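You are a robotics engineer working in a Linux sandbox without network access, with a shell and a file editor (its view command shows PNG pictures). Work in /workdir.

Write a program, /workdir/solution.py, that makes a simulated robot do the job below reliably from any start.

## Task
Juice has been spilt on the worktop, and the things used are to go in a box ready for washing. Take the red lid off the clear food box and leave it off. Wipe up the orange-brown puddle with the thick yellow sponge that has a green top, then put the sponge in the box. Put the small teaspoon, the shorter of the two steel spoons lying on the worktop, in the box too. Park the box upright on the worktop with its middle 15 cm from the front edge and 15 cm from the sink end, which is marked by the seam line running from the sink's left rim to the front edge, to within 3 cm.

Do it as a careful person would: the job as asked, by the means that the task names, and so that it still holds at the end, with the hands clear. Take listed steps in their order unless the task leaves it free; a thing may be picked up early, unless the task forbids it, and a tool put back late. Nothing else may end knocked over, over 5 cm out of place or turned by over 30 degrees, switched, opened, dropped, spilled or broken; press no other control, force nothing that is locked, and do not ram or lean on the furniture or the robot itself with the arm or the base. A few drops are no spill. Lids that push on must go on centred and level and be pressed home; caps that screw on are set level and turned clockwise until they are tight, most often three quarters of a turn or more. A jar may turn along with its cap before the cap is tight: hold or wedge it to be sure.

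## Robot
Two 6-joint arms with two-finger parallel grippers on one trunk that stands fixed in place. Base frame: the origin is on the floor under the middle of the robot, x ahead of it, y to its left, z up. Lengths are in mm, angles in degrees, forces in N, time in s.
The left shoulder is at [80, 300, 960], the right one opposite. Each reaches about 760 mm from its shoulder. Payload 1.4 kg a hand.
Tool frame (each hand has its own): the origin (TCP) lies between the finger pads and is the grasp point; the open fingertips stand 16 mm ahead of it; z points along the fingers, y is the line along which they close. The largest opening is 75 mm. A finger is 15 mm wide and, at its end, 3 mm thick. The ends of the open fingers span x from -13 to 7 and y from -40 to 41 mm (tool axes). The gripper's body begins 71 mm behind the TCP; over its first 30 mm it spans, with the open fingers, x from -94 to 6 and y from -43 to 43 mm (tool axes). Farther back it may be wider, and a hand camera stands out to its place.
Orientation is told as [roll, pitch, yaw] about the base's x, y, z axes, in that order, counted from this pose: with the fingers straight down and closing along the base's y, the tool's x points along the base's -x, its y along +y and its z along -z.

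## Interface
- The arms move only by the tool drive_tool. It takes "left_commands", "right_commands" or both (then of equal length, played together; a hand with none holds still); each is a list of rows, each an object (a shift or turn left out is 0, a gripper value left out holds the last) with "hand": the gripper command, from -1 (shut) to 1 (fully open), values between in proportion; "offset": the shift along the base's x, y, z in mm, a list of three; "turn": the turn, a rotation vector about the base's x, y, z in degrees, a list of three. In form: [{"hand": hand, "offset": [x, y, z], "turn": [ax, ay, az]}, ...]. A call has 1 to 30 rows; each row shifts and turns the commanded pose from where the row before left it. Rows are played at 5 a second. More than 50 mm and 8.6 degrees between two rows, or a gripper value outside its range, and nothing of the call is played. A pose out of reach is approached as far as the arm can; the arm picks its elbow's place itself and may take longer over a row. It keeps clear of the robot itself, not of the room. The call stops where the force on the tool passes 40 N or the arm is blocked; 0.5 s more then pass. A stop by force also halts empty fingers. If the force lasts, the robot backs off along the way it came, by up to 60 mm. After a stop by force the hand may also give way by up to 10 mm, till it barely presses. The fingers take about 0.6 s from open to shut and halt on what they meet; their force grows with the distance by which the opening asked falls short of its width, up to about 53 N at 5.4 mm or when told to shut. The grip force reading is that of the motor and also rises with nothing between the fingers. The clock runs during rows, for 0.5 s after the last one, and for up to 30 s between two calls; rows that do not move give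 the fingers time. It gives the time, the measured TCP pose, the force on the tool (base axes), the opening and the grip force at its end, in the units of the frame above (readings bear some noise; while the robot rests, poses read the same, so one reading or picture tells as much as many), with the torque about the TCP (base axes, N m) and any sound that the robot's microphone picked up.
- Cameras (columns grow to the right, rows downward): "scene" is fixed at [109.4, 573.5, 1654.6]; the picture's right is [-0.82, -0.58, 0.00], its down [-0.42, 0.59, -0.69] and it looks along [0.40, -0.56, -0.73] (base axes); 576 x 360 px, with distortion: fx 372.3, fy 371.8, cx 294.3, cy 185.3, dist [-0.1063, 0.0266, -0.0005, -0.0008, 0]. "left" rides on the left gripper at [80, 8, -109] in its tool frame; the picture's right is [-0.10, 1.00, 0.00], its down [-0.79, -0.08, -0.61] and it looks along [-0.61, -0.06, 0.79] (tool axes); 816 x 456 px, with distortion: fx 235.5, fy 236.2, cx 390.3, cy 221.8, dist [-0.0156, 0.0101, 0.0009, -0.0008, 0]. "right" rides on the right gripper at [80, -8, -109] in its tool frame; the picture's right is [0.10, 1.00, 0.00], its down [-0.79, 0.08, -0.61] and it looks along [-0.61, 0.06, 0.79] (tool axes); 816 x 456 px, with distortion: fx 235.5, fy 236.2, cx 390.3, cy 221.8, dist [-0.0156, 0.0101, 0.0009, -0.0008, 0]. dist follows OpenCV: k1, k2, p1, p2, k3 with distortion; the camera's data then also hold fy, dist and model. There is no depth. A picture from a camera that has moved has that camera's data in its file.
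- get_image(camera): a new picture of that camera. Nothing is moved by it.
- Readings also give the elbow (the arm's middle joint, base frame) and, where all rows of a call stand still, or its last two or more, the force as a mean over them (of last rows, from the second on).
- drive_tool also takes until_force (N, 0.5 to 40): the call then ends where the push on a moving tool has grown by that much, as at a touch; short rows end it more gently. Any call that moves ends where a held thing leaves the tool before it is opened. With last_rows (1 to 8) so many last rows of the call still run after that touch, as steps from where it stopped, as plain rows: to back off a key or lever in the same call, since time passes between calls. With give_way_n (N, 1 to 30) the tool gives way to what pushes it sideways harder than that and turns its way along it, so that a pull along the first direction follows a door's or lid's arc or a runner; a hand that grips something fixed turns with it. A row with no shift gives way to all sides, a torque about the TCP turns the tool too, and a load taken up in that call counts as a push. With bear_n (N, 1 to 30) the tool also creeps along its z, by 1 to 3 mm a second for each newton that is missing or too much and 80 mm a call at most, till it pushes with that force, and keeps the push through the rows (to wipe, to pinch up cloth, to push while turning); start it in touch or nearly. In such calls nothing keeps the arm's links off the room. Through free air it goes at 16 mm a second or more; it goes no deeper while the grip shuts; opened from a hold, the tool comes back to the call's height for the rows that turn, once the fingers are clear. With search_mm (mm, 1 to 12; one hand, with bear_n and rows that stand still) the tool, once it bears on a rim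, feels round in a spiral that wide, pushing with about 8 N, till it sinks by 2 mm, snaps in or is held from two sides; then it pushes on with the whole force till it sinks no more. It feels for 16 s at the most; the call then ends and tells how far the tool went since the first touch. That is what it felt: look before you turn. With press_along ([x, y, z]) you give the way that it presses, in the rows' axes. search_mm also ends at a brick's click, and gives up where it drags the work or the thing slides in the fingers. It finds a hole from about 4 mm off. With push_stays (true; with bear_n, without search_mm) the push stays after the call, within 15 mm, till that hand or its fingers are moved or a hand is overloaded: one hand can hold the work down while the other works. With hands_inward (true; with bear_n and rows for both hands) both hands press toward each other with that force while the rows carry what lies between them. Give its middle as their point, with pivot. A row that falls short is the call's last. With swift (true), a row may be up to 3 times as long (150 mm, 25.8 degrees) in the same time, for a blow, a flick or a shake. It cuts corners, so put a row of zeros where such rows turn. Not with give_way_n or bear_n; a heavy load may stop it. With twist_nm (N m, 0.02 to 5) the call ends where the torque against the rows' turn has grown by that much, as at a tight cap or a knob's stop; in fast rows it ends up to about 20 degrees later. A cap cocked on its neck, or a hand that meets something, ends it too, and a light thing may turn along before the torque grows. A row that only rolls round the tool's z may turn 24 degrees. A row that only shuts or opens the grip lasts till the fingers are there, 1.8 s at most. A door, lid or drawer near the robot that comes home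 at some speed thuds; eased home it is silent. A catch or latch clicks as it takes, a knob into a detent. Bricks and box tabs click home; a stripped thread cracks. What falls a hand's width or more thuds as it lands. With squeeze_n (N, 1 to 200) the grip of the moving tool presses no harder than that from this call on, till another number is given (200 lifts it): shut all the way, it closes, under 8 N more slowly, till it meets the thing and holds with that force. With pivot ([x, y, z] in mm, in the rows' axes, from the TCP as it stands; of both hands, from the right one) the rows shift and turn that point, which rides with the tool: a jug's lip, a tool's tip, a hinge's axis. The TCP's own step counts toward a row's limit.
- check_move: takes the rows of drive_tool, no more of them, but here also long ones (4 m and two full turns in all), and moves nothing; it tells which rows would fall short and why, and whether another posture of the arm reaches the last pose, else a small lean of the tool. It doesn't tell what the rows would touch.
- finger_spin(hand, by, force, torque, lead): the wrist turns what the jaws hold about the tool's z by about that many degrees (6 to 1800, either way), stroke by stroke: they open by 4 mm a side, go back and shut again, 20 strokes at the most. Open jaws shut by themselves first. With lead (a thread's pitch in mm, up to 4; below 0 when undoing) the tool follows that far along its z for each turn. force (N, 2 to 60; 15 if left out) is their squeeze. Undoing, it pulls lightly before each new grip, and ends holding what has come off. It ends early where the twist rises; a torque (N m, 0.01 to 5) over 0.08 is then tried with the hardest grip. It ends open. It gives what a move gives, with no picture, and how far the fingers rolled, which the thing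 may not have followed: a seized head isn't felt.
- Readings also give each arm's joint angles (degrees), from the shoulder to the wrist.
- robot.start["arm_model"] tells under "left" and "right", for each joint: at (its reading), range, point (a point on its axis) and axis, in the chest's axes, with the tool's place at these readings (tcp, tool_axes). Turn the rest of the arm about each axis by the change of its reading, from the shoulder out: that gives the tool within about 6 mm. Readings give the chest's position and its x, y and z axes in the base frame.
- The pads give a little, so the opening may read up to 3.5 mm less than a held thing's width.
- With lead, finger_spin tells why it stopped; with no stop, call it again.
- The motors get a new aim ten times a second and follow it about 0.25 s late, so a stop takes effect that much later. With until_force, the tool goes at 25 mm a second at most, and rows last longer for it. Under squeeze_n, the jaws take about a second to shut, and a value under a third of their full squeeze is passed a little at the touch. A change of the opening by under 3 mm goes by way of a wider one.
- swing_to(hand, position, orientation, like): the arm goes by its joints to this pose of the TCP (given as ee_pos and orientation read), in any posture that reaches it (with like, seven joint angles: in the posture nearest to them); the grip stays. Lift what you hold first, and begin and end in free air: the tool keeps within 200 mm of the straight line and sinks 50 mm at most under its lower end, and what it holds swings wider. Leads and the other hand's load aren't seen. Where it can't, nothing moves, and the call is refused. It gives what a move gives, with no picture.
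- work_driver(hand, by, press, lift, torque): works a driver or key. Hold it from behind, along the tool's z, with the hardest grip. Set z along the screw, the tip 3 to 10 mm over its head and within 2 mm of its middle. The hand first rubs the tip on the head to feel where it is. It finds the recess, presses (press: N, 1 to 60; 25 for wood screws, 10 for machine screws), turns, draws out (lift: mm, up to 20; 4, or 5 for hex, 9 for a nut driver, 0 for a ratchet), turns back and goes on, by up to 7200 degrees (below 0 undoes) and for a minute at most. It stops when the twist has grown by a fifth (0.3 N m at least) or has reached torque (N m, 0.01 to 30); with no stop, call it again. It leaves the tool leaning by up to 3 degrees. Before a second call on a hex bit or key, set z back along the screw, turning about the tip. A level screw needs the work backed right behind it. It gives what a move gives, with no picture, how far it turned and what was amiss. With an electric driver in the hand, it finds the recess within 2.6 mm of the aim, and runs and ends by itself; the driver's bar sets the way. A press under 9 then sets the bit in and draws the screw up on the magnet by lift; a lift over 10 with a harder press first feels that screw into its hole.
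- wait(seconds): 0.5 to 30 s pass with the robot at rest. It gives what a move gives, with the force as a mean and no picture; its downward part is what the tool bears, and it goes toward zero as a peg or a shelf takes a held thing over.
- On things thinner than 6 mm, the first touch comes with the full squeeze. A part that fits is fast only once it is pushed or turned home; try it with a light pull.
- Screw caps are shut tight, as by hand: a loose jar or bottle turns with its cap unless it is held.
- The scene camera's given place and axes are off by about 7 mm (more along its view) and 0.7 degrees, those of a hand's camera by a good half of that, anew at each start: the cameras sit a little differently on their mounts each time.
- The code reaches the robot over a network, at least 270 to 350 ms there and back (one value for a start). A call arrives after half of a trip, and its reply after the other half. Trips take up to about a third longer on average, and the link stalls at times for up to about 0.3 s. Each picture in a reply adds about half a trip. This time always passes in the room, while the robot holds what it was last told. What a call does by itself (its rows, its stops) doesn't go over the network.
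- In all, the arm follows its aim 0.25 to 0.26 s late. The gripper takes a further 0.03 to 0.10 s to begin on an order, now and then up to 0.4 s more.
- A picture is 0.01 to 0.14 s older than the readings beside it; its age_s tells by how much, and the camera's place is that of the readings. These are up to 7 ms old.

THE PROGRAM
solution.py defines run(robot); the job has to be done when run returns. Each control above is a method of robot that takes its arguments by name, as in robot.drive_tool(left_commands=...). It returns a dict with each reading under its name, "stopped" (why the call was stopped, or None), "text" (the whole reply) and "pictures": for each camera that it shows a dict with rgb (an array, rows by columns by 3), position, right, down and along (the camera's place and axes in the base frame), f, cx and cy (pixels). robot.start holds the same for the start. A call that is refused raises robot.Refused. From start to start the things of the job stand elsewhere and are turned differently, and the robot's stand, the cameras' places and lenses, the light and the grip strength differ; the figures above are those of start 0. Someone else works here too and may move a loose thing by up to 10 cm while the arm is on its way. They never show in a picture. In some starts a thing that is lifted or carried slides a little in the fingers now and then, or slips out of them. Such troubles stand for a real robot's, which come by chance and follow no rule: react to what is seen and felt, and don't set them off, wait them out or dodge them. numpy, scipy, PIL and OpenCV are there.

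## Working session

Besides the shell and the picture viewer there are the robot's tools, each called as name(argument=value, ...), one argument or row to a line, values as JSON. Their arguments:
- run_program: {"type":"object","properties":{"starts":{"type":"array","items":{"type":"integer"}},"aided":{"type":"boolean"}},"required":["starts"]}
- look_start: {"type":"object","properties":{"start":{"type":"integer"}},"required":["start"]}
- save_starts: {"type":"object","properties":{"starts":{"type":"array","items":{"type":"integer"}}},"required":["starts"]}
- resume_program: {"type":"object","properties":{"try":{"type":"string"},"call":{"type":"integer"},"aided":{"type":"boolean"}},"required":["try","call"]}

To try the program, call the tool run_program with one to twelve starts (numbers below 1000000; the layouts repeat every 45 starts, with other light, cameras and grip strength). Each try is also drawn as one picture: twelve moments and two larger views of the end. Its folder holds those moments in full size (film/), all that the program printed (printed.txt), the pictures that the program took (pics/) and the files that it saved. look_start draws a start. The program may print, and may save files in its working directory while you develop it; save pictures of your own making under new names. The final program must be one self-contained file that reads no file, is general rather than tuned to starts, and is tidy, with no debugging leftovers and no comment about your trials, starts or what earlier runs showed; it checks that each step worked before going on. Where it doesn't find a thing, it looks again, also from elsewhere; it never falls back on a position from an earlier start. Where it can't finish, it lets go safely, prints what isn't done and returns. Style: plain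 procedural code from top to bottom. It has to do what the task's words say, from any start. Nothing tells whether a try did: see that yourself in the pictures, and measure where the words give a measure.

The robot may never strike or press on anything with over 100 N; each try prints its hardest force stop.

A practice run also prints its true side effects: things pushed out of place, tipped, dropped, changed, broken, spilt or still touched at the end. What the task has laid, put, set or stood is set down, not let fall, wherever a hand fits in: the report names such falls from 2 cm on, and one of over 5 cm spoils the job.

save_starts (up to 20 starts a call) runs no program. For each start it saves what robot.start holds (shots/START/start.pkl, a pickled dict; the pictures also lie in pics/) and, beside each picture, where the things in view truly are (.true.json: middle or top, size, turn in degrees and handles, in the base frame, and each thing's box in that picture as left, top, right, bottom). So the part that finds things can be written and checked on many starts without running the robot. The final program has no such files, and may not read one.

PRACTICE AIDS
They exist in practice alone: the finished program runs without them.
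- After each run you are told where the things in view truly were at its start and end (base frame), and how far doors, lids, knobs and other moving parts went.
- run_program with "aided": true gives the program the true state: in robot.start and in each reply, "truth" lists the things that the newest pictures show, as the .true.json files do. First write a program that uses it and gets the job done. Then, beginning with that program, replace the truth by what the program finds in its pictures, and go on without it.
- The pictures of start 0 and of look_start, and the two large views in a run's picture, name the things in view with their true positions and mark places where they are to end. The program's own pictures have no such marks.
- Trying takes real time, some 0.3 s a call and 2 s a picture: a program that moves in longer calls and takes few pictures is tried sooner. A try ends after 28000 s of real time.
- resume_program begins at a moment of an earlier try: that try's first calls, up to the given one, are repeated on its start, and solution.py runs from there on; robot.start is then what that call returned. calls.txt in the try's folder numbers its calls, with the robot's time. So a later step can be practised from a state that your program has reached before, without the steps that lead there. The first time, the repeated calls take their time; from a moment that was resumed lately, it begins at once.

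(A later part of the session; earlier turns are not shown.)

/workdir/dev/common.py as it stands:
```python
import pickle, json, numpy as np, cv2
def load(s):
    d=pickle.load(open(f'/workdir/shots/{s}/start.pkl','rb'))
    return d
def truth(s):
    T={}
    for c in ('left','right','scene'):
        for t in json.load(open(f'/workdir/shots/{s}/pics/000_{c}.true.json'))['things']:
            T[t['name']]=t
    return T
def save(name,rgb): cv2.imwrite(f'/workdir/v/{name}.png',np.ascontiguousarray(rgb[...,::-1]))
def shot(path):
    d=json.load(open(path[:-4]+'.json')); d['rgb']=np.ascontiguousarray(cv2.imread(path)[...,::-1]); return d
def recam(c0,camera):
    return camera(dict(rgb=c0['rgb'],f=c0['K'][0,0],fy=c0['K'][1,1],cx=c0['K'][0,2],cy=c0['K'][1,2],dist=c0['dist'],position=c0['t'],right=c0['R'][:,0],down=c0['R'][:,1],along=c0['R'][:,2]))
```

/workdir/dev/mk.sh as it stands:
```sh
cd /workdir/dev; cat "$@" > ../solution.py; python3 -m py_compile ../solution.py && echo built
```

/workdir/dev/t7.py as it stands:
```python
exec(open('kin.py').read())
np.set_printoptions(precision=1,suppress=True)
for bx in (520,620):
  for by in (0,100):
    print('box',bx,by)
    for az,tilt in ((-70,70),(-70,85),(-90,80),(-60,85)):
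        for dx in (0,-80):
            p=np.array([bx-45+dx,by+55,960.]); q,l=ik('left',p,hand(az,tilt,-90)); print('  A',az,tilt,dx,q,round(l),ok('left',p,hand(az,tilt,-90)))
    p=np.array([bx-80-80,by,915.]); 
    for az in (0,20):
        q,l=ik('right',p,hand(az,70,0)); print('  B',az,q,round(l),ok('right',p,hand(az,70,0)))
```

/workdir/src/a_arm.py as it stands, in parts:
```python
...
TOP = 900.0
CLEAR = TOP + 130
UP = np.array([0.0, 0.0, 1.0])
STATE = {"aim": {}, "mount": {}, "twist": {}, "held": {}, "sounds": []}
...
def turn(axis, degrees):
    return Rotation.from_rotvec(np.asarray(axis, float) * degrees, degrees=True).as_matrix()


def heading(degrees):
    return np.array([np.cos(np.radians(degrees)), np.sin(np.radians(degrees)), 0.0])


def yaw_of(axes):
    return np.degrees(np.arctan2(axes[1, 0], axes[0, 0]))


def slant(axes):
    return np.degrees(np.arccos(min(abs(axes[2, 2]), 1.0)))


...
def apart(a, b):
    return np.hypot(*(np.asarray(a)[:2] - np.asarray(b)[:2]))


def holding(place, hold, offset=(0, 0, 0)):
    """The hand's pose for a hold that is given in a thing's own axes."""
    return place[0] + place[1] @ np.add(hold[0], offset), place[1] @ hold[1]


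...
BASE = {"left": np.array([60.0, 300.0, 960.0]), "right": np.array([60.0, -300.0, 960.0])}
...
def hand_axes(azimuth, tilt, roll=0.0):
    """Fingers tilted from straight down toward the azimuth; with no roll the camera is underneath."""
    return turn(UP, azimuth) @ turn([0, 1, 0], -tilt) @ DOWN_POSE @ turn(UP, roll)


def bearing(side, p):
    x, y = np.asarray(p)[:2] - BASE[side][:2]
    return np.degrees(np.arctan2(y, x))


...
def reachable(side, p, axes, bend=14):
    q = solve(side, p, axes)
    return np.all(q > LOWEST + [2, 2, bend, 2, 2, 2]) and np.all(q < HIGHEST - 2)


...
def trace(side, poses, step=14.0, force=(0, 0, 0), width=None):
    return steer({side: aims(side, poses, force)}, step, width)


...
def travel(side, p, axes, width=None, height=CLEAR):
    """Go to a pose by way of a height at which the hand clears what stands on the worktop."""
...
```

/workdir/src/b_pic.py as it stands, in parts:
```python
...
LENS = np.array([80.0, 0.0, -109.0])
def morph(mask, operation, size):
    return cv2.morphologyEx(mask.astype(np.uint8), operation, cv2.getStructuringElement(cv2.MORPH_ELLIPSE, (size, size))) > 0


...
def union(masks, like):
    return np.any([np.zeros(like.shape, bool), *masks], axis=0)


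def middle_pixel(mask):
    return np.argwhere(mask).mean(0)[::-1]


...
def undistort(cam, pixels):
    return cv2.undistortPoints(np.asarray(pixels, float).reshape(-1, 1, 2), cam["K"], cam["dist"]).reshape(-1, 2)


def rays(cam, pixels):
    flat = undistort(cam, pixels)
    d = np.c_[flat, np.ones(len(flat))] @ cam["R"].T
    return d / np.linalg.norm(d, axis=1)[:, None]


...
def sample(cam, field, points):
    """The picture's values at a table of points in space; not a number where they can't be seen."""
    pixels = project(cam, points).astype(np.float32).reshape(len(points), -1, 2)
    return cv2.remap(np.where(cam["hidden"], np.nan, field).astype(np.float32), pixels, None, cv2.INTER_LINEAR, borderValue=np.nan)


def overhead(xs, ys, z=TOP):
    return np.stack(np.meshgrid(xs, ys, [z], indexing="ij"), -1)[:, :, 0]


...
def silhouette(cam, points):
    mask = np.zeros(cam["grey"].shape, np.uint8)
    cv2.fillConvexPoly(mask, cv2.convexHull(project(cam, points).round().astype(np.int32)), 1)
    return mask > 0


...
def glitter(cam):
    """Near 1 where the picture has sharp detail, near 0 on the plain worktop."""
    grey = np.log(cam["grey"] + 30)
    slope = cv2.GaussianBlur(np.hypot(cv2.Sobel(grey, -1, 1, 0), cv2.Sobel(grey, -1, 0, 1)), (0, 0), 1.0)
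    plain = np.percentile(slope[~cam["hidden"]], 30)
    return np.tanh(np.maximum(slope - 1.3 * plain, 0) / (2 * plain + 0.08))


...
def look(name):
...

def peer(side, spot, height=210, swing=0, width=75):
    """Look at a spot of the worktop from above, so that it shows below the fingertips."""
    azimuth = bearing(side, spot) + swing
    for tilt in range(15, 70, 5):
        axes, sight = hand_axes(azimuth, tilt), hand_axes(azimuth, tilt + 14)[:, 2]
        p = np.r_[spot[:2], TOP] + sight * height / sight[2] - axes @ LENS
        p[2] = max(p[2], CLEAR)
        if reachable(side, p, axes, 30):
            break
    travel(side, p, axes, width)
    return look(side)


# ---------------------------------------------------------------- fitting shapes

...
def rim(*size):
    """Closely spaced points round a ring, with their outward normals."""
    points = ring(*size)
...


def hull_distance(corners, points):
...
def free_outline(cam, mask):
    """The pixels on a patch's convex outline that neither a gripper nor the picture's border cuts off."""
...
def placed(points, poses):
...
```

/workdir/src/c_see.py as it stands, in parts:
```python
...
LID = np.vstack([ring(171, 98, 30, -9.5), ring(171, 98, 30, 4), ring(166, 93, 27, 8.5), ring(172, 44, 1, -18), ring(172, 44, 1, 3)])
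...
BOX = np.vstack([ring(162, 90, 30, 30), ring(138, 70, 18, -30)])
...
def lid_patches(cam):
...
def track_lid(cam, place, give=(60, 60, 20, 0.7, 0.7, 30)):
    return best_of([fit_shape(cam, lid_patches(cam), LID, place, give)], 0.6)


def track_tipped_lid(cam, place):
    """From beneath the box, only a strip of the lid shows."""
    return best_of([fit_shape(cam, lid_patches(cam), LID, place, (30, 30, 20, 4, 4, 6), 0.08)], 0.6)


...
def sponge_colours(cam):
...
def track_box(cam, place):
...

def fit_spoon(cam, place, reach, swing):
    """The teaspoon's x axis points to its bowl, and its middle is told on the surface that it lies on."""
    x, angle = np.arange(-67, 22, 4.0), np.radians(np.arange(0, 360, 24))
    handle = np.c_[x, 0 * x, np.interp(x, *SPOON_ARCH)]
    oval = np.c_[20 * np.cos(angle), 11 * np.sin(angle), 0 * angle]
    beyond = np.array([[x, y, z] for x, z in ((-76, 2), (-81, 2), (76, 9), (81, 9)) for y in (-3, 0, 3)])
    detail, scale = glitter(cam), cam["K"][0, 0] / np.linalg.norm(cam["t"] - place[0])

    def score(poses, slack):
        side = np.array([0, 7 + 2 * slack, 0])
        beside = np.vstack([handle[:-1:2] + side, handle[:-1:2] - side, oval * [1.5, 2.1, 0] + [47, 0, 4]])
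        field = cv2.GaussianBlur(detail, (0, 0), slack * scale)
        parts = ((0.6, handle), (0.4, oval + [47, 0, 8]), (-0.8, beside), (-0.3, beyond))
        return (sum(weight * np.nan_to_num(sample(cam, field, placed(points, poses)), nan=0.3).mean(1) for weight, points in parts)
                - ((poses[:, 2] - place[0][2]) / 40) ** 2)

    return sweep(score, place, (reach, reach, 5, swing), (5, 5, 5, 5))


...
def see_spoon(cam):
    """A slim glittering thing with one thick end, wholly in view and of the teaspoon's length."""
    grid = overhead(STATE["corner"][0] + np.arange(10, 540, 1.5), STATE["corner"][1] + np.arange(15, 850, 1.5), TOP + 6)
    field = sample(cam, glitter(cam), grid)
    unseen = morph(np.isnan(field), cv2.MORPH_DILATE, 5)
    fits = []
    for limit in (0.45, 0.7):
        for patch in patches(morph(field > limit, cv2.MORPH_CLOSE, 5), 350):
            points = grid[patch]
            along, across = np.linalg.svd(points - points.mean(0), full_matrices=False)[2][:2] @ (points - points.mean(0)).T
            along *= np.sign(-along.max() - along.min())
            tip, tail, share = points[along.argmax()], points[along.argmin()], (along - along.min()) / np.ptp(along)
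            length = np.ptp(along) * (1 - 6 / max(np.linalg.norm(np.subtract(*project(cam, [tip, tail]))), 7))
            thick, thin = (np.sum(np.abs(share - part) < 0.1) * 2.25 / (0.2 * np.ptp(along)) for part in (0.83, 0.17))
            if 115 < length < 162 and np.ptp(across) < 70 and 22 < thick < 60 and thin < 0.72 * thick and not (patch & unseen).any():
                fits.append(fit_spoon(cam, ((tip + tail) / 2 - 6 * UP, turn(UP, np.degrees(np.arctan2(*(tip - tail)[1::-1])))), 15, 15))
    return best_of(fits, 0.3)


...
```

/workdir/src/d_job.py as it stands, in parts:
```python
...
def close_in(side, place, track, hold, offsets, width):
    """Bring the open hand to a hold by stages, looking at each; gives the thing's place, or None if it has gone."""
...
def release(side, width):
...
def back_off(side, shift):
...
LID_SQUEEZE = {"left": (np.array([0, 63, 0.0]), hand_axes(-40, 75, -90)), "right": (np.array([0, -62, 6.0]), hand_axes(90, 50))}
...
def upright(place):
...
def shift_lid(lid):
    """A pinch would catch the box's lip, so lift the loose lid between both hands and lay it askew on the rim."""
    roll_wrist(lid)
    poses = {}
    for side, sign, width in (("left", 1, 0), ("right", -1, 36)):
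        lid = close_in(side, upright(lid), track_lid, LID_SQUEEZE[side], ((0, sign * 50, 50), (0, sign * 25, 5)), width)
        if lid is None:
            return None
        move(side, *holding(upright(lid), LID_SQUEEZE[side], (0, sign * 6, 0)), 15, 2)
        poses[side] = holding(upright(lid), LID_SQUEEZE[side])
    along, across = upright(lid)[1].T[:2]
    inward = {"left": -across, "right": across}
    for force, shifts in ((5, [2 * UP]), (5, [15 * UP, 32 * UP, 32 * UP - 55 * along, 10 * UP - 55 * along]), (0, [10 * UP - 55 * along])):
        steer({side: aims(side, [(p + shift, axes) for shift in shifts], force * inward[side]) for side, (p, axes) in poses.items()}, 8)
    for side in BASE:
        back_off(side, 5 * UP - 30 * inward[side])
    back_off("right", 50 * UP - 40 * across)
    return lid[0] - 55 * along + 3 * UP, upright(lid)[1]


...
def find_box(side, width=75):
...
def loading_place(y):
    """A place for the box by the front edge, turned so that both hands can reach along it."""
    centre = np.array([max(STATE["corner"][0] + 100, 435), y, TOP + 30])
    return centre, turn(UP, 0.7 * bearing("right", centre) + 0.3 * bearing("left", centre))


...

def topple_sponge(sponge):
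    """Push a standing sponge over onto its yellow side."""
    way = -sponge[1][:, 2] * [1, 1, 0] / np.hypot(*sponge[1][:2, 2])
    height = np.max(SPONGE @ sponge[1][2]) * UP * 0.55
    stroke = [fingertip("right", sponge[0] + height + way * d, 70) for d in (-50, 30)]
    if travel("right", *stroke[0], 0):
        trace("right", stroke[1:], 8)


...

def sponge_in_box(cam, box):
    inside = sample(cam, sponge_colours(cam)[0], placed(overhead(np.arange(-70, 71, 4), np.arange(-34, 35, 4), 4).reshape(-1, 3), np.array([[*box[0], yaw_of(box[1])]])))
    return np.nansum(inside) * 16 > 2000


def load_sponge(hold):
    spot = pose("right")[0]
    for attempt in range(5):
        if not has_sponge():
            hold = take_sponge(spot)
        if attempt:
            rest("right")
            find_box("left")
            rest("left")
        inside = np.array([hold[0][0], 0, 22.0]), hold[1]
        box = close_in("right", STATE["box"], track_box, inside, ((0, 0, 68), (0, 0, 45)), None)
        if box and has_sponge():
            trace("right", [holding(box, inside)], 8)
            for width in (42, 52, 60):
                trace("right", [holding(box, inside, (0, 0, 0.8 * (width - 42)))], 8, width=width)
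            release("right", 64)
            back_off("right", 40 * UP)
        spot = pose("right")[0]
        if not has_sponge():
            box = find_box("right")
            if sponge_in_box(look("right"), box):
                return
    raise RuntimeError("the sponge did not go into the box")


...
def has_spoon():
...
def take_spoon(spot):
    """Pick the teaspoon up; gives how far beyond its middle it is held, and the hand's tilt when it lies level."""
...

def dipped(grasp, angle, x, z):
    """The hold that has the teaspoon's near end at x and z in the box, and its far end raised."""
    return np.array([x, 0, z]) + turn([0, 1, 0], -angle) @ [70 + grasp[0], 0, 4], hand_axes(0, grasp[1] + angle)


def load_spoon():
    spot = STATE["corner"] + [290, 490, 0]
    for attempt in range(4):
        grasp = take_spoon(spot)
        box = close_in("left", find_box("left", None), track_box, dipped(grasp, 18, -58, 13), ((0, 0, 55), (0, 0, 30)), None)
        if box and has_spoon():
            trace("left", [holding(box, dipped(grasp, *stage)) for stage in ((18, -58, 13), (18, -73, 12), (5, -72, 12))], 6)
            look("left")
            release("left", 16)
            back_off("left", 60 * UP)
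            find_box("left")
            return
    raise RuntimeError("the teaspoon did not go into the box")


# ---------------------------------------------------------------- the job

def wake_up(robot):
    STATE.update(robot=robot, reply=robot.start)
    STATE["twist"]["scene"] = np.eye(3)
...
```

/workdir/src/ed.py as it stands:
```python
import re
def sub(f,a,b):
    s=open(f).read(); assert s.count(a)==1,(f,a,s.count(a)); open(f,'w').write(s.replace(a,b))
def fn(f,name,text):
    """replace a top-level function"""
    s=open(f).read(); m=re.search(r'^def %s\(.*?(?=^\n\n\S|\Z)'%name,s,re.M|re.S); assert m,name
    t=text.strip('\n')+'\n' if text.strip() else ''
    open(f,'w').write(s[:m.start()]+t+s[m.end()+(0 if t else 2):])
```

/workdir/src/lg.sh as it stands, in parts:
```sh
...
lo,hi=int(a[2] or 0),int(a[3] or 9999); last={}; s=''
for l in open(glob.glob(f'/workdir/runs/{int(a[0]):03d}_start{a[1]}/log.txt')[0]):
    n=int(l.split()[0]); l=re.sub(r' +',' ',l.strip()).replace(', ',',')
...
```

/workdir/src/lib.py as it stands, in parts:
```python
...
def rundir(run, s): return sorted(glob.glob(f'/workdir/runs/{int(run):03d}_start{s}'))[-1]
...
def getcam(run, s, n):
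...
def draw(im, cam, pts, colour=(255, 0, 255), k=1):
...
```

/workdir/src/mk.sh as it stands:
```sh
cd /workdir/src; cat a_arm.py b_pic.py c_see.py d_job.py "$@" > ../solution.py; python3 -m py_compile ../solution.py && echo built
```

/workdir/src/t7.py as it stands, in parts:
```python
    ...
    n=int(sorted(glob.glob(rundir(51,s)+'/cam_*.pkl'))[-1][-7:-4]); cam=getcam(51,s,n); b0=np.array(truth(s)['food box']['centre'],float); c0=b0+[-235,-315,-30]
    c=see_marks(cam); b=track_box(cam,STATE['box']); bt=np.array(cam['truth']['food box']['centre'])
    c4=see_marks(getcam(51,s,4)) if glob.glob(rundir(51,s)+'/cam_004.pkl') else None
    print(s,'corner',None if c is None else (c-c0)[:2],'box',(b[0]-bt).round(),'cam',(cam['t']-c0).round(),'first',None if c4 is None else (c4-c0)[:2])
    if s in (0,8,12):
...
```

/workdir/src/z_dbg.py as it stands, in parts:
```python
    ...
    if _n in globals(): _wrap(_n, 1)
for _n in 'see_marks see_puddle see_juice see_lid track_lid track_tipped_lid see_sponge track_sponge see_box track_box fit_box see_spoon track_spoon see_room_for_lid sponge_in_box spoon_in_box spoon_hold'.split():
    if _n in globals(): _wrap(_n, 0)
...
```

View /workdir/v/a.png

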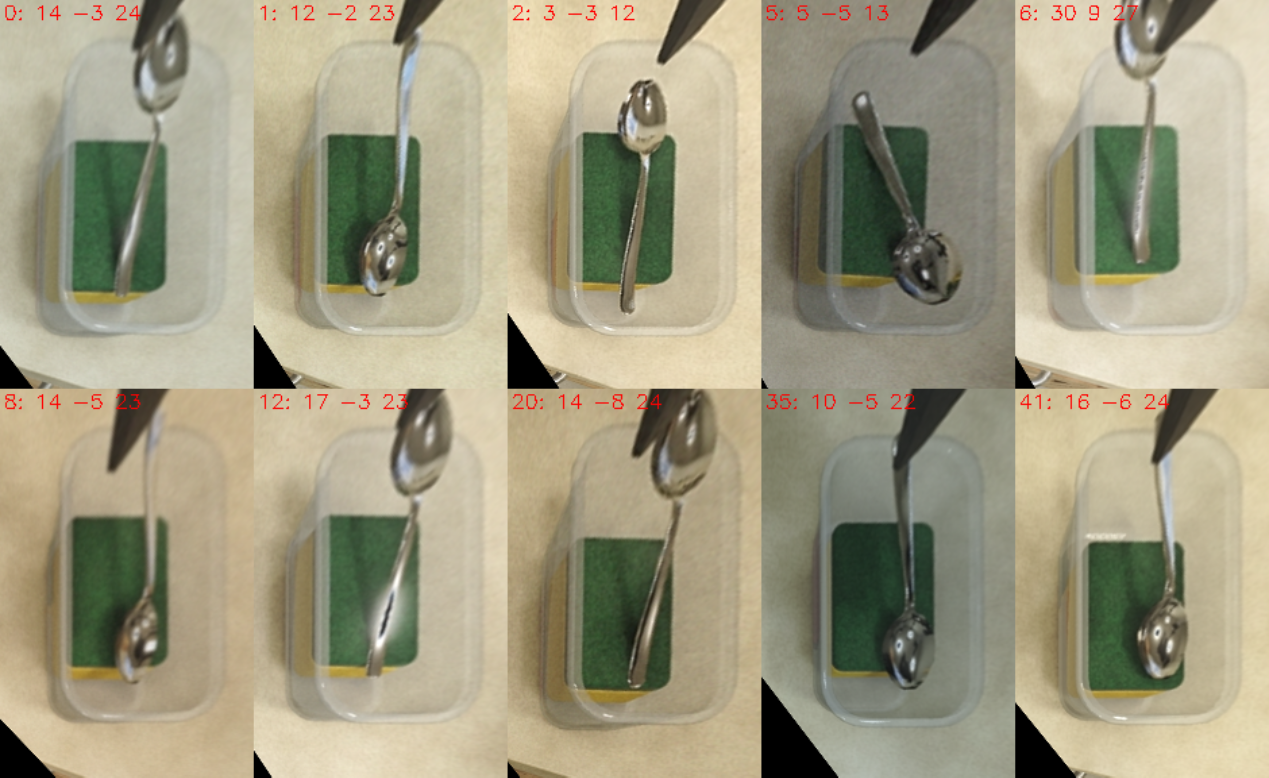

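```bash
cd /workdir/src; sed -i "s/b=track_box(cam,STATE\['box'\]); bt=np.array(cam\['truth'\]\['food box'\]\['centre'\])/bt=np.array(cam['truth']['food box']['centre'],float); sc,b=fit_box(cam,(bt+5*UP,turn(UP,10)),24,12)/; s/'box',(b\[0\]-bt).round(),/'box %.2f'%sc,(b[0]-bt).round(),/" t7.py; python3 t7.py; sh lg.sh 51 5 246 | tail -8
```

```text
0 corner [ 6. -9.] box 0.39 [-3. -4.  1.] cam [-146.    1.  283.] first [ 5. -9.]
1 corner [10. -7.] box 0.53 [-1.  0.  7.] cam [-57.  17. 282.] first [ 8. -6.]
2 corner [ 8. -4.] box 0.53 [-3.  2.  7.] cam [-89.   6. 283.] first [ 7. -3.]
5 corner None box 0.00 [15. 24.  5.] cam [-503. -381.  388.] first None
6 corner [ 8. -8.] box 0.34 [-4. -1.  3.] cam [-101.   36.  276.] first [ 6. -7.]
8 corner [11. -3.] box 0.51 [-1.  3. 12.] cam [-79. -10. 278.] first [ 9. -3.]
12 corner [  6. -10.] box 0.49 [-5. -5.  4.] cam [-101.   25.  283.] first None
20 corner [  7. -10.] box 0.35 [-3. -4.  1.] cam [-136.    4.  278.] first [ 6. -8.]
35 corner [  9. -14.] box 0.58 [ -4. -12.   4.] cam [-75. -32. 275.] first None
41 corner [  7. -12.] box 0.50 [-2. -6. -0.] cam [-101.    5.  282.] first [ 6. -9.]

247 417 grip right 30 -> 30.2 f0.1 at [450,-215,959]
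251 421 look right [432,-176,1030] food [446,-170,930] y10 spong[454,-168,920] teasp[454,-175,943] y-150 t27 | box=([447,-172,929] y10) s.50
254 432 look right [-299,-659,1177] | marks=None | box=None s.00
254 432 > let_go()
```

View /workdir/v/a.png

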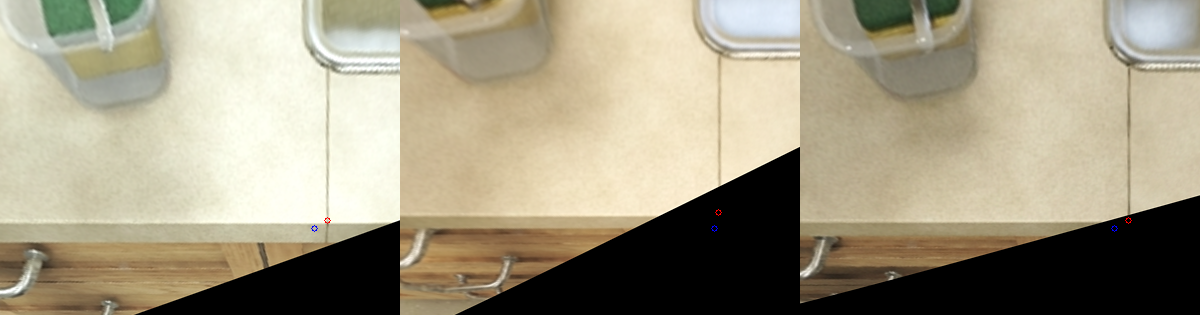

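```bash
cd /workdir/src; python3 - <<'E'
from ed import *
fn('b_pic.py','peer','''
def peer(side, spot, height=210, swing=0, width=75):
    """Look at a spot of the worktop from above, so that it shows below the fingertips."""
    azimuth, views = bearing(side, spot) + swing, []
    for lower in (0, 25, 50):
        for tilt in range(15, 70, 5):
            axes, sight = hand_axes(azimuth, tilt), hand_axes(azimuth, tilt + 14)[:, 2]
            p = np.r_[spot[:2], TOP] + sight * (height - lower) / sight[2] - axes @ LENS
            views.append((np.r_[p[:2], max(p[2], CLEAR)], axes))
    views = [view for view in views if (view[0] - BASE[side]) @ heading(bearing(side, spot)) > 220]
    if views:
        travel(side, *next((view for view in views if reachable(side, *view, 30)), views[0]), width)
    return look(side)
''')
fn('b_pic.py','fit_shape','''
def settle(cam, shape, place, seen, give):
    """Shift and turn a convex shape till its outline runs through the seen points; gives its place and the gaps."""
    def misfit(v):
        corners = (shape @ (turn(v[3:], 1) @ place[1]).T + place[0] + v[:3] - cam["t"]) @ cam["R"]
        gaps = hull_distance(corners[:, :2] / np.maximum(corners[:, 2:], 5), seen)
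        return np.r_[gaps * cam["K"][0, 0] + 0.7, np.tile(v / give, 20)]

    v = np.zeros(6)
    for loss, scale in (("soft_l1", 3), ("cauchy", 1)):
        v = least_squares(misfit, v, loss=loss, f_scale=scale, x_scale=[1, 1, 1, 0.5, 0.5, 0.5], max_nfev=25).x
    return (place[0] + v[:3], turn(v[3:], 1) @ place[1]), misfit(v)[:len(seen)]


def fit_shape(cam, parts, shape, place, give, filled=0.6):
    """Fit a shape to the patches near its place; give is the spread allowed, in mm and degrees."""
    centre, axes = place
    near = morph(silhouette(cam, 1.35 * shape @ axes.T + centre), cv2.MORPH_DILATE, 21)
    parts = [patch for patch in parts if near[patch].mean() > 0.4]
    own = union([patch for patch in parts if patch.sum() > 0.05 * parts[0].sum()], near)
    outline = free_outline(cam, own) if own.any() else []
    drawn = silhouette(cam, shape @ axes.T + centre) & ~cam["hidden"]
    if len(outline) < 20 or not drawn.any():
        return 0.0, place
    seen = undistort(cam, outline[::1 + len(outline) // 150])
    off_centre = np.subtract(*rays(cam, [middle_pixel(own), middle_pixel(drawn)])) * np.linalg.norm(centre - cam["t"])
    fits = []
    for shift in (0, off_centre):
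        place, gaps = settle(cam, shape, (centre + shift, axes), seen, give)
        drawn = silhouette(cam, shape @ place[1].T + place[0]) & ~cam["hidden"]
        fits.append((np.mean(np.abs(gaps) < 1.8) * min(1.0, (own & drawn).sum() / (filled * drawn.sum() + 1)), place))
        if fits[0][0] > 0.85:
            break
    return max(fits, key=lambda fit: fit[0])
''')
sub('c_see.py','''    field = sample(cam, glitter(cam), grid)
    unseen =''','''    centre, axes = track_box(cam, STATE["box"]) or STATE["box"]
    field = sample(cam, glitter(cam) * ~morph(silhouette(cam, BOX @ axes.T + centre), cv2.MORPH_DILATE, 9), grid)
    unseen =''')
sub('d_job.py','''def sponge_in_box(cam, box):
    inside = sample(cam, sponge_colours(cam)[0], placed(overhead(np.arange(-70, 71, 4), np.arange(-34, 35, 4), 4).reshape(-1, 3), np.array([[*box[0], yaw_of(box[1])]])))
    return np.nansum(inside) * 16 > 2000


''','')
sub('c_see.py','''def fit_spoon(''','''def see_load(cam, box):
    """The square millimetres of the sponge's top that show in the box, and those that the teaspoon covers."""
    green = sample(cam, sponge_colours(cam)[0], overhead(np.arange(-70.0, 71), np.arange(-34.0, 35), 6) @ box[1].T + box[0]) > 0.5
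    top = np.zeros(green.shape, np.uint8)
    if green.any():
        cv2.fillConvexPoly(top, cv2.convexHull(np.argwhere(green)[:, ::-1].astype(np.int32)), 1)
    return green.sum(), (morph(top, cv2.MORPH_ERODE, 7) & ~green).sum()


def fit_spoon(''')
sub('d_job.py','if sponge_in_box(look("right"), box):','if see_load(look("right"), box)[0] > 2000:')
fn('d_job.py','dipped','''
def dipped(grasp, angle, x, z):
    """The hold that has the teaspoon's near end at x and z in the box, and its far end raised."""
    return np.array([x, 0, z]) + turn([0, 1, 0], -angle) @ [55 + grasp[0], 0, 5], hand_axes(0, grasp[1] + angle)
''')
fn('d_job.py','load_spoon','''
def load_spoon():
    """Dip the teaspoon's near end into the box and draw it against the wall, so that the far end clears the rim."""
    spot = STATE["corner"] + [290, 490, 0]
    for attempt in range(5):
        if not has_spoon():
            grasp = take_spoon(spot)
        box = close_in("left", find_box("left", None), track_box, dipped(grasp, 18, -48, 17), ((0, 0, 55), (0, 0, 28)), None)
        if box and has_spoon():
            stages = ((18, -48, 17), (18, -66, 15), (18, -88, 15), (6, -87, 16))
            trace("left", [holding(box, dipped(grasp, *stage)) for stage in stages], 6)
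            release("left", 16)
            back_off("left", 60 * UP)
        if not has_spoon():
            box = find_box("left")
            if see_load(look("left"), box)[1] > 300:
                return
    raise RuntimeError("the teaspoon did not go into the box")
''')
sub('d_job.py','max(STATE["corner"][0] + 100, 435)','max(STATE["corner"][0] + 105, 440)')
sub('z_dbg.py','sponge_in_box spoon_in_box','see_load')
E
cat > t2.py <<'E'
exec(open('lib.py').read())
f=lambda v: None if v is None else (v[0].round(),round(yaw_of(v[1])),round(slant(v[1])))
for n in (69,86,101):
    cam=getcam(51,3,n); print(f(track_lid(cam,(np.array([506,55,955.]),turn(UP,-36)))))
for n in (181,183,187,189,191,193,195,197,199):
    cam=getcam(51,28,n); print(n,f(see_spoon(cam)))
E
python3 t2.py
cat > sm.py <<'E'
import sys,re,glob,json,numpy as np,collections
# sm.py run : compact anomalies per start
for d in sorted(glob.glob(f'/workdir/runs/{int(sys.argv[1]):03d}_start*'),key=lambda d:int(d.split('start')[-1])):
    L=[re.sub(r' +',' ',l.strip()) for l in open(d+'/log.txt')]; ev=[]; cnt=collections.Counter(); sc=''
    for l in L:
        n=l.split()[0]; m=re.search(r'> (\w+)\(',l)
        if m and '->' not in l: cnt[m.group(1)]+=1
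        if ' score ' in l: sc=l.split()[-1][1:]; continue
        m=re.search(r'(see|track)_(\w+) -> None',l)
        if m and m.group(2)!='marks': ev.append(f'{n}:{m.group(1)[0]}-{m.group(2)}{sc}')
        if '!!' in l and 'heard: pop' not in l: ev.append(n+':'+re.sub(r'stopped in row \d+ ','',l.split('] ')[1])[:48])
        sc=''
    norm=dict(pinch_lid=3,slide_box=2); extra=[f'{k}x{v}' for k,v in cnt.items() if v>norm.get(k,1) or k in('drag','topple_sponge')]
    print(d.split('start')[-1],L[-1].split()[1]+'s',' '.join(extra),'|',' '.join(ev)[:int(sys.argv[2]) if len(sys.argv)>2 else 330])
E
python3 sm.py 51
```

```text
(array([493.,  74., 980.]), -25, 0)
(array([494.,  76., 980.]), -24, 0)
(array([495.,  73., 980.]), -24, 0)
181 (array([605., 201., 903.]), -170, 0)
183 (array([599., 211., 901.]), -171, 0)
187 None
189 (array([606., 203., 903.]), -169, 0)
191 None
193 (array([608., 192., 905.]), -174, 0)
195 (array([609., 198., 903.]), -165, 0)
197 (array([606., 187., 901.]), -178, 0)
199 (array([606., 199., 903.]), -168, 0)
0 383s dragx1 | 11:s-lid.00 150:(right hand): the held thing left the tool; the  151:(right hand): the held thing left the tool; the 
1 368s dragx1 | 105:s-lid.00
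2 412s dragx2 | 145:(right hand): the held thing left the tool; the 
3 316s shift_lidx9 | 69:t-lid.01 86:t-lid.01 101:t-lid.01 117:t-lid.01 134:t-lid.01 151:t-lid.01 168:t-lid.01 185:t-lid.01 202:t-lid.01
5 432s dragx2 | 10:s-room_for_lid.86 205:t-spoon.09 254:t-box.00
6 418s dragx3 | 
8 397s dragx2 | 
12 372s dragx1 | 106:s-lid.00
20 405s dragx1 | 182:s-spoon
28 316s dragx1 | 181:s-spoon 183:s-spoon 184:s-spoon 185:s-spoon 187:s-spoon 189:s-spoon 191:s-spoon 193:s-spoon 195:s-spoon 197:s-spoon 199:s-spoon
35 376s dragx1 | 146:(right hand): the held thing left the tool; the  184:s-spoon
41 431s pinch_lidx4 pop_lidx2 peel_lidx2 dragx1 | 210:s-spoon
```

```bash
cd /workdir/src; sh lg.sh 51 41 34 82 | cut -c1-150; cat > t2.py <<'E'
exec(open('lib.py').read())
f=lambda v: None if v is None else (v[0].round().astype(int).tolist(),round(yaw_of(v[1])),round(slant(v[1])))
for s in (0,1,2,3,5,6,8,12,20,28,35):
    L=open(rundir(51,s)+'/log.txt').read().split('> shift_lid')[1].split('\n'); ns=[int(l.split()[0]) for l in L if 'look right' in l][:2]
    for n in ns[:1 if s==3 else 2]:
        cam=getcam(51,s,n); T=cam['truth']['lid']; seed=(np.array(T['centre'],float)+[5,-5,0],turn(UP,T['yaw']))
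        out=[]
        for give in ((60,60,20,.7,.7,30),(60,60,20,.7,.7,2)):
            sc,p=fit_shape(cam,lid_patches(cam),LID,seed,give); out.append('%s y%+.0f s%.0f %.2f'%(((p[0]-T['centre'])@seed[1]).round(),yaw_of(p[1])-T['yaw'],slant(p[1]),sc))
        print(s,n,*out,sep=' | ')
E
python3 t2.py
```

```text
34 52 look left [442,-14,960] | lid=([508,32,963] y-27) s.98
36 56 grip left 0 -> 16.2 f55.3 at [461,0,967]
36 56 pinch_lid -> ([508,32,963] y-27 s0)
37 60 > peel_lid(([508,32,963] y-27 s0))
39 62 look right [481,-28,1063] lid[534,72,950] y-32 t77 food [519,47,943] y-32 t77 | tipped_lid=([500,60,976] y-27 s64) s.85
42 66 look right [468,-10,1033] lid[533,72,950] y-32 t77 | tipped_lid=([499,70,963] y-26 s62) s.65
45 69 look right [468,9,999] lid[533,71,950] y-32 t77 food [518,47,943] y-32 t77 | tipped_lid=([506,90,952] y-22 s62) s.69
49 80 grip left 50 -> 49.6 f0.0 at [462,2,976]
54 88 look left [450,69,1048] lid[510,33,959] y-31 food [510,33,930] y-31 | lid=([508,31,965] y-31 s1) s.00
54 88 > pop_lid(([508,31,965] y-31 s0))
54 88 > pinch_lid(([508,31,965] y-31 s0),([-28,-51,0] y127 s84))
56 92 look left [391,-41,1020] | lid=([509,33,957] y-31) s.98
59 95 look left [421,-20,966] | lid=([513,35,961] y-32) s.97
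62 98 look left [441,-6,959] | lid=([512,35,964] y-31) s.96
65 103 grip left 0 -> 16.0 f54.7 at [462,4,968]
65 103 pinch_lid -> ([512,35,964] y-31 s0)
66 107 > peel_lid(([512,35,964] y-31 s0))
68 110 look right [478,-21,1063] lid[541,75,950] y-36 t77 food [524,52,943] y-36 t77 | tipped_lid=([545,76,948] y-36 s75) s.95
71 113 look right [508,24,1018] | tipped_lid=([544,74,948] y-37 s75) s.96
73 115 look right [510,27,1001] | tipped_lid=([543,75,947] y-37 s76) s.95
78 123 !! ['left'] heard: pop
0 | 71 | [ 2.  3. -5.] y-0 s0 1.00 | [ 2.  3. -5.] y-0 s0 1.00
0 | 74 | [ 4.  1. -4.] y+0 s0 1.00 | [ 4.  1. -4.] y+0 s0 1.00
1 | 68 | [ 2.  7. 14.] y+12 s0 0.84 | [ 1. 10. 13.] y+0 s3 0.99
1 | 71 | [-0. 10.  9.] y+1 s2 1.00 | [-0.  9.  9.] y+0 s2 0.98
2 | 65 | [-6.  6. 12.] y+2 s0 1.00 | [-6.  6. 12.] y+1 s0 1.00
2 | 68 | [-7.  5. 12.] y+1 s1 1.00 | [-7.  5. 12.] y+0 s1 1.00
3 | 69 | [-7.  5. 19.] y+11 s0 0.83 | [-8.  6. 19.] y+0 s3 1.00
5 | 75 | [  3.   3. -10.] y+0 s0 1.00 | [  3.   3. -10.] y+0 s0 1.00
5 | 78 | [ 4.  2. -9.] y-2 s0 0.98 | [ 4.  3. -9.] y-0 s0 0.98
6 | 69 | [-3.  0.  1.] y+0 s0 1.00 | [-4.  0.  1.] y+0 s0 1.00
6 | 72 | [-4.  0.  2.] y+0 s0 1.00 | [-4.  0.  2.] y+0 s0 1.00
8 | 67 | [-7. 10. 20.] y+6 s0 0.93 | [-7. 12. 20.] y+0 s2 1.00
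8 | 70 | [-6. 10. 17.] y-1 s2 0.99 | [-5. 10. 17.] y-0 s2 0.99
12 | 70 | [ 1.  4. -1.] y+1 s0 1.00 | [ 1.  4. -1.] y+0 s0 0.99
12 | 72 | [1. 4. 0.] y+3 s1 0.97 | [1. 4. 0.] y+0 s1 0.97
20 | 67 | [-0.  2. -2.] y-0 s0 1.00 | [-0.  2. -2.] y-0 s0 1.00
20 | 70 | [0. 1. 0.] y-6 s0 0.87 | [1. 2. 0.] y-0 s0 0.78
28 | 67 | [-3.  4.  6.] y+0 s0 1.00 | [-3.  4.  6.] y+0 s0 1.00
28 | 70 | [-5.  4.  6.] y+1 s0 1.00 | [-5.  4.  6.] y+0 s1 1.00
35 | 67 | [ 5.  1. -5.] y-0 s0 1.00 | [ 5.  1. -5.] y-0 s0 1.00
35 | 70 | [ 5.  2. -4.] y+0 s0 0.96 | [ 5.  2. -4.] y+0 s0 0.96
```

```bash
cd /workdir/src; cp b_pic.py /tmp/b_old.py; python3 - <<'E'
from ed import *
fn('b_pic.py','settle','''
def settle(cam, shape, place, seen, give):
    """Shift and turn a convex shape till its outline runs through the seen points; gives its place and the gaps."""
    def gaps(v):
        corners = (shape @ (turn(v[3:], 1) @ place[1]).T + place[0] + v[:3] - cam["t"]) @ cam["R"]
        return hull_distance(corners[:, :2] / np.maximum(corners[:, 2:], 5), seen) * cam["K"][0, 0] + 0.7

    def misfit(v, slack):
        gap = gaps(v)
        return np.r_[gap / np.hypot(1, gap / slack) ** 0.7, 4.5 * v / give]

    v = np.zeros(6)
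    for slack in (6, 1):
        v = least_squares(misfit, v, x_scale=[1, 1, 1, 0.5, 0.5, 0.5], max_nfev=25, args=(slack,)).x
    return (place[0] + v[:3], turn(v[3:], 1) @ place[1]), gaps(v)
''')
sub('b_pic.py','fits[0][0] > 0.85','fits[0][0] > 0.92')
E
cat > t8.py <<'E'
exec(open('lib.py').read())
old={}; exec(open('a_arm.py').read()+open('/tmp/b_old.py').read(),old)
new_settle=settle; rng=np.random.default_rng(0); res={}
for s in (0,1,3,8,20,41):
    L=open(rundir(51,s)+'/log.txt').read().split('\n')
    for l in L:
        m=re.match(r'\s*(\d+).*track_(lid|tipped_lid|sponge) -> \(\[(.*?)\] y(\S+) s(\d+)',l)
        if not m or (s==41 and int(m[1]) in (39,42,45) and 0): continue
        if m[2]=='lid' and int(m[1])%2: continue
        cam=getcam(51,s,int(m[1])); c=np.array(eval(m[3]),float); yaw=float(m[4])
        if m[2]=='tipped_lid':
            T=cam['truth']['lid']; yaw=T['yaw']
            if apart(c,T['centre'])>18: c=np.array([537,73,949.])
        if m[2]=='lid' and int(m[5])>5: continue
        for k in range(3):
            d=rng.normal(0,1,4)*[9,9,8,3]; R=turn(UP,yaw+d[3])
            if m[2]=='tipped_lid': R=R@turn([1,0,0],-76)
            for name,st in (('old',old['settle']),('new',new_settle)):
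                settle=st; t=time.time(); p=globals()['track_'+m[2]](cam,(c+d[:3],R))
                e=99 if p is None else np.linalg.norm(p[0]-c); res.setdefault((m[2],name),[]).append((e,time.time()-t))
                if e>10 and name=='new': print(s,m[1],m[2],round(e),end='; ')
print()
for k,v in res.items(): v=np.array(v); print(k,len(v),np.percentile(v[:,0],[50,90,97]),(v[:,0]>10).sum(),'%.2fs'%v[:,1].mean())
E
python3 t8.py
```

```text
3 40 tipped_lid 12; 3 146 lid 16; 20 38 tipped_lid 13; 41 39 tipped_lid 44; 41 39 tipped_lid 42; 41 39 tipped_lid 44; 41 45 tipped_lid 99; 41 45 tipped_lid 99; 
('lid', 'old') 129 [0.5 1.2 3.5] 0 0.02s
('lid', 'new') 129 [0.6 1.4 3.8] 1 0.02s
('tipped_lid', 'old') 63 [ 2.3 39.2 43. ] 10 0.02s
('tipped_lid', 'new') 63 [ 2.5 11.9 52.1] 7 0.03s
('sponge', 'old') 60 [0.6 0.7 0.9] 0 0.03s
('sponge', 'new') 60 [0.7 1.  1.5] 0 0.03s
```

```bash
cd /workdir/src; cat > t5.py <<'E'
exec(open('lib.py').read())
f=lambda v: None if v is None else (v[0].round(),round(yaw_of(v[1])),round(slant(v[1])))
ims=[]
for s,n in ((41,39),(41,45),(3,40),(20,38)):
    cam=getcam(51,s,n); T=cam['truth']['lid']; p=track_tipped_lid(cam,(np.array(T['centre'],float),turn(UP,T['yaw'])@turn([1,0,0],-76))); print(f(p),T['centre'],[x.sum() for x in lid_patches(cam)])
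    im=cam['rgb'].copy(); m=union(lid_patches(cam),cam['hidden']); o=free_outline(cam,m); im[o[:,1],o[:,0]]=(0,255,0); im[cam['hidden']]//=2
    im=cv2.resize(im,None,fx=2,fy=2)
    if p: draw(im,cam,LID@p[1].T+p[0],(0,0,255),2)
    ims.append(im[60:560,640:960])
save('a',np.hstack(ims))
E
python3 t5.py
```

```text
(array([500.,  60., 969.]), -32, 74) [534.0, 72.0, 950.0] [np.int64(745), np.int64(668), np.int64(77), np.int64(57)]
None [533.0, 71.0, 950.0] [np.int64(1117), np.int64(320), np.int64(318), np.int64(112)]
(array([508., 108., 964.]), -30, 76) [514.0, 100.0, 951.0] [np.int64(1287), np.int64(956)]
(array([531.,  84., 952.]), -33, 76) [529.0, 82.0, 951.0] [np.int64(851), np.int64(757)]
```

View /workdir/v/a.png

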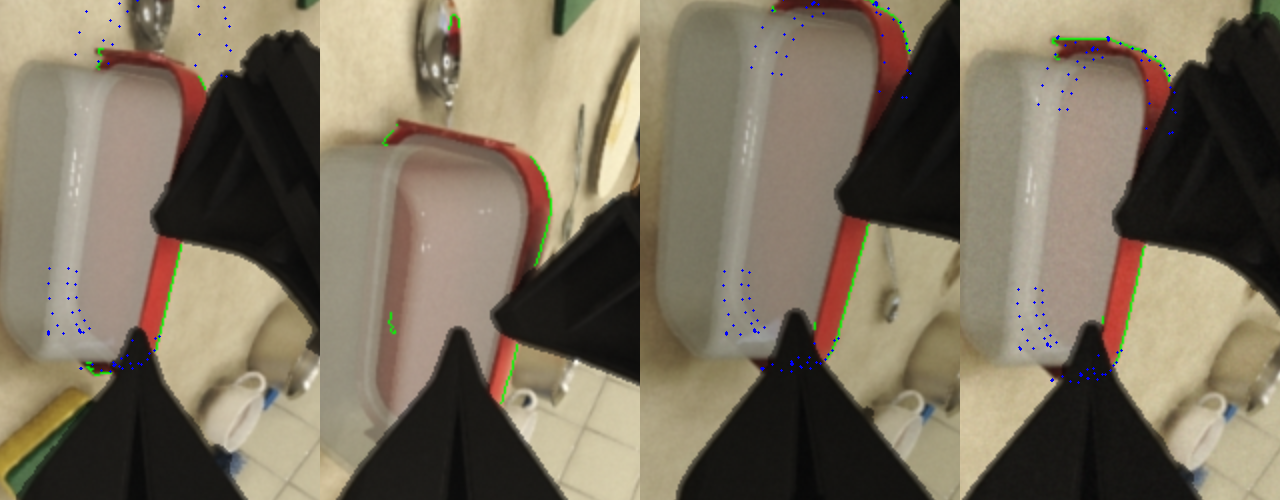

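```bash
cd /workdir/src; python3 - <<'E'
from ed import *
sub('b_pic.py','0.05 * parts[0].sum()','0.15 * parts[0].sum()')
sub('c_see.py','(30, 30, 20, 4, 4, 6), 0.08','(20, 20, 15, 2, 2, 4), 0.08')
sub('c_see.py','''def track_tipped_lid(''','''def track_lid_edge(cam, place):
    """Seen square from the side, the lid hardly shows how it is turned."""
    return track_lid(cam, place, (60, 60, 20, 0.7, 0.7, 2))


def track_tipped_lid(''')
sub('d_job.py','''    for side, sign, width in (("left", 1, 0), ("right", -1, 36)):
        lid = close_in(side, upright(lid), track_lid, LID_SQUEEZE''','''    for side, sign, width, track in (("left", 1, 0, track_lid), ("right", -1, 36, track_lid_edge)):
        lid = close_in(side, upright(lid), track, LID_SQUEEZE''')
E
sh lg.sh 51 5 186 216 | cut -c1-170;  sh lg.sh 51 6 124 214 | grep -E 'drag|spong|spoon' | cut -c1-150
```

```text
186 312 look right [446,5,994] spong[445,11,989] | box=([446,4,926] y15) s.34
191 320 grip right 64 -> 64.3 f0.1 at [448,4,964]
195 325 look right [401,-26,1045] spong[451,11,920] | box=([443,-1,931] y15) s.57
196 325 look right [401,-26,1045]
196 325 sponge_in_box -> True
197 330 > load_spoon()
197 330 > take_spoon([584,163,900])
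198 331 grip left 75 -> 75.0 f0.1 at [390,407,1089]
200 334 look left [507,181,1054] | spoon=([660,194,898] y-95) s.55
200 334 spoon_hold -> None
200 334 > drag(left,([660,194,898] y-95 s0),track_spoon,[-2,6,4],60,[-48,8,0],0)
203 339 look left [616,202,984] | spoon=([658,200,904] y-93) s.50
205 341 look left [653,204,942] teasp[605,260,907] y-91 t1 | spoon=None s.09
206 344 grip left 75 -> 75.0 f0.0 at [660,204,950]
209 348 look left [500,226,1069] teasp[605,260,907] y-91 | spoon=([604,255,902] y-96) s.56
209 348 spoon_hold -> ([-5,0,16] y-30 s43)
212 354 look left [584,232,979] | spoon=([599,250,909] y-94) s.53
215 357 look left [596,248,965] | spoon=([599,254,910] y-91) s.58
124 208 look right [503,-209,1083] | sponge=([689,-170,922] y-37) s.93
124 208 > drag(right,([689,-170,922] y-37 s0),track_sponge,[0,15.13,13],75,[-71,-15,0],45.00)
126 212 look right [649,-170,1011] | sponge=([694,-168,929] y-37) s.91
129 215 look right [695,-158,979] | sponge=([694,-165,931] y-36) s.93
136 228 look right [506,-207,1069] spong[639,-175,916] | sponge=([632,-175,923] y-3) s.95
139 231 look right [586,-171,998] | sponge=([634,-173,923] y-2) s.92
142 234 look right [625,-174,968] | sponge=([636,-175,921] y-2 s1) s.80
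146 242 take_sponge -> ([0,0,10] y180 s42)
149 245 look right [480,-159,1025] spong[480,-161,1009] | juice=[arr(2249,3)]
163 269 look right [481,-163,1036] spong[482,-163,1020] | juice=[]
163 269 > load_sponge(([0,0,10] y180 s42))
165 272 look right [442,6,1022] spong[446,5,1006] | box=([445,9,935] y15) s.30
168 274 look right [446,9,1003] spong[449,9,986] | box=([444,8,934] y15) s.30
176 287 look right [403,-19,1048] food [445,8,930] y16 spong[454,10,920] | box=([440,6,936] y16) s.58
177 287 sponge_in_box -> True
178 292 > load_spoon()
178 292 > take_spoon([631,168,900])
181 296 look left [516,188,1064] | spoon=([688,154,905] y65) s.49
181 296 spoon_hold -> None
181 296 > drag(left,([688,154,905] y65 s0),track_spoon,[-5,-6,4],60,[-83,19,0],0)
184 301 look left [640,162,982] | spoon=([686,150,903] y75) s.56
187 304 look left [682,144,946] | spoon=([693,144,901] y68) s.35
194 318 look left [497,201,1071] teasp[614,166,907] y67 t13 | spoon=([613,169,905] y74) s.51
194 318 spoon_hold -> None
194 318 > drag(left,([613,169,905] y74 s0),track_spoon,[-1,-6,4],60,[-39,9,0],0)
197 324 look left [565,175,990] | spoon=([607,163,910] y65) s.49
200 328 look left [602,163,945] | spoon=([596,157,905] y80) s.34
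207 341 look left [500,196,1058] | spoon=([604,170,900] y72) s.51
207 341 spoon_hold -> ([-5,0,16] y135 s38)
210 345 look left [576,152,985] | spoon=([605,160,907] y70) s.52
213 348 look left [596,152,952] | spoon=([596,153,907] y70) s.52
```

```bash
cd /workdir/src; sed -i 's/track_lid track_tipped_lid/track_lid track_tipped_lid/' z_dbg.py; sh mk.sh z_dbg.py
```

```text
built
```

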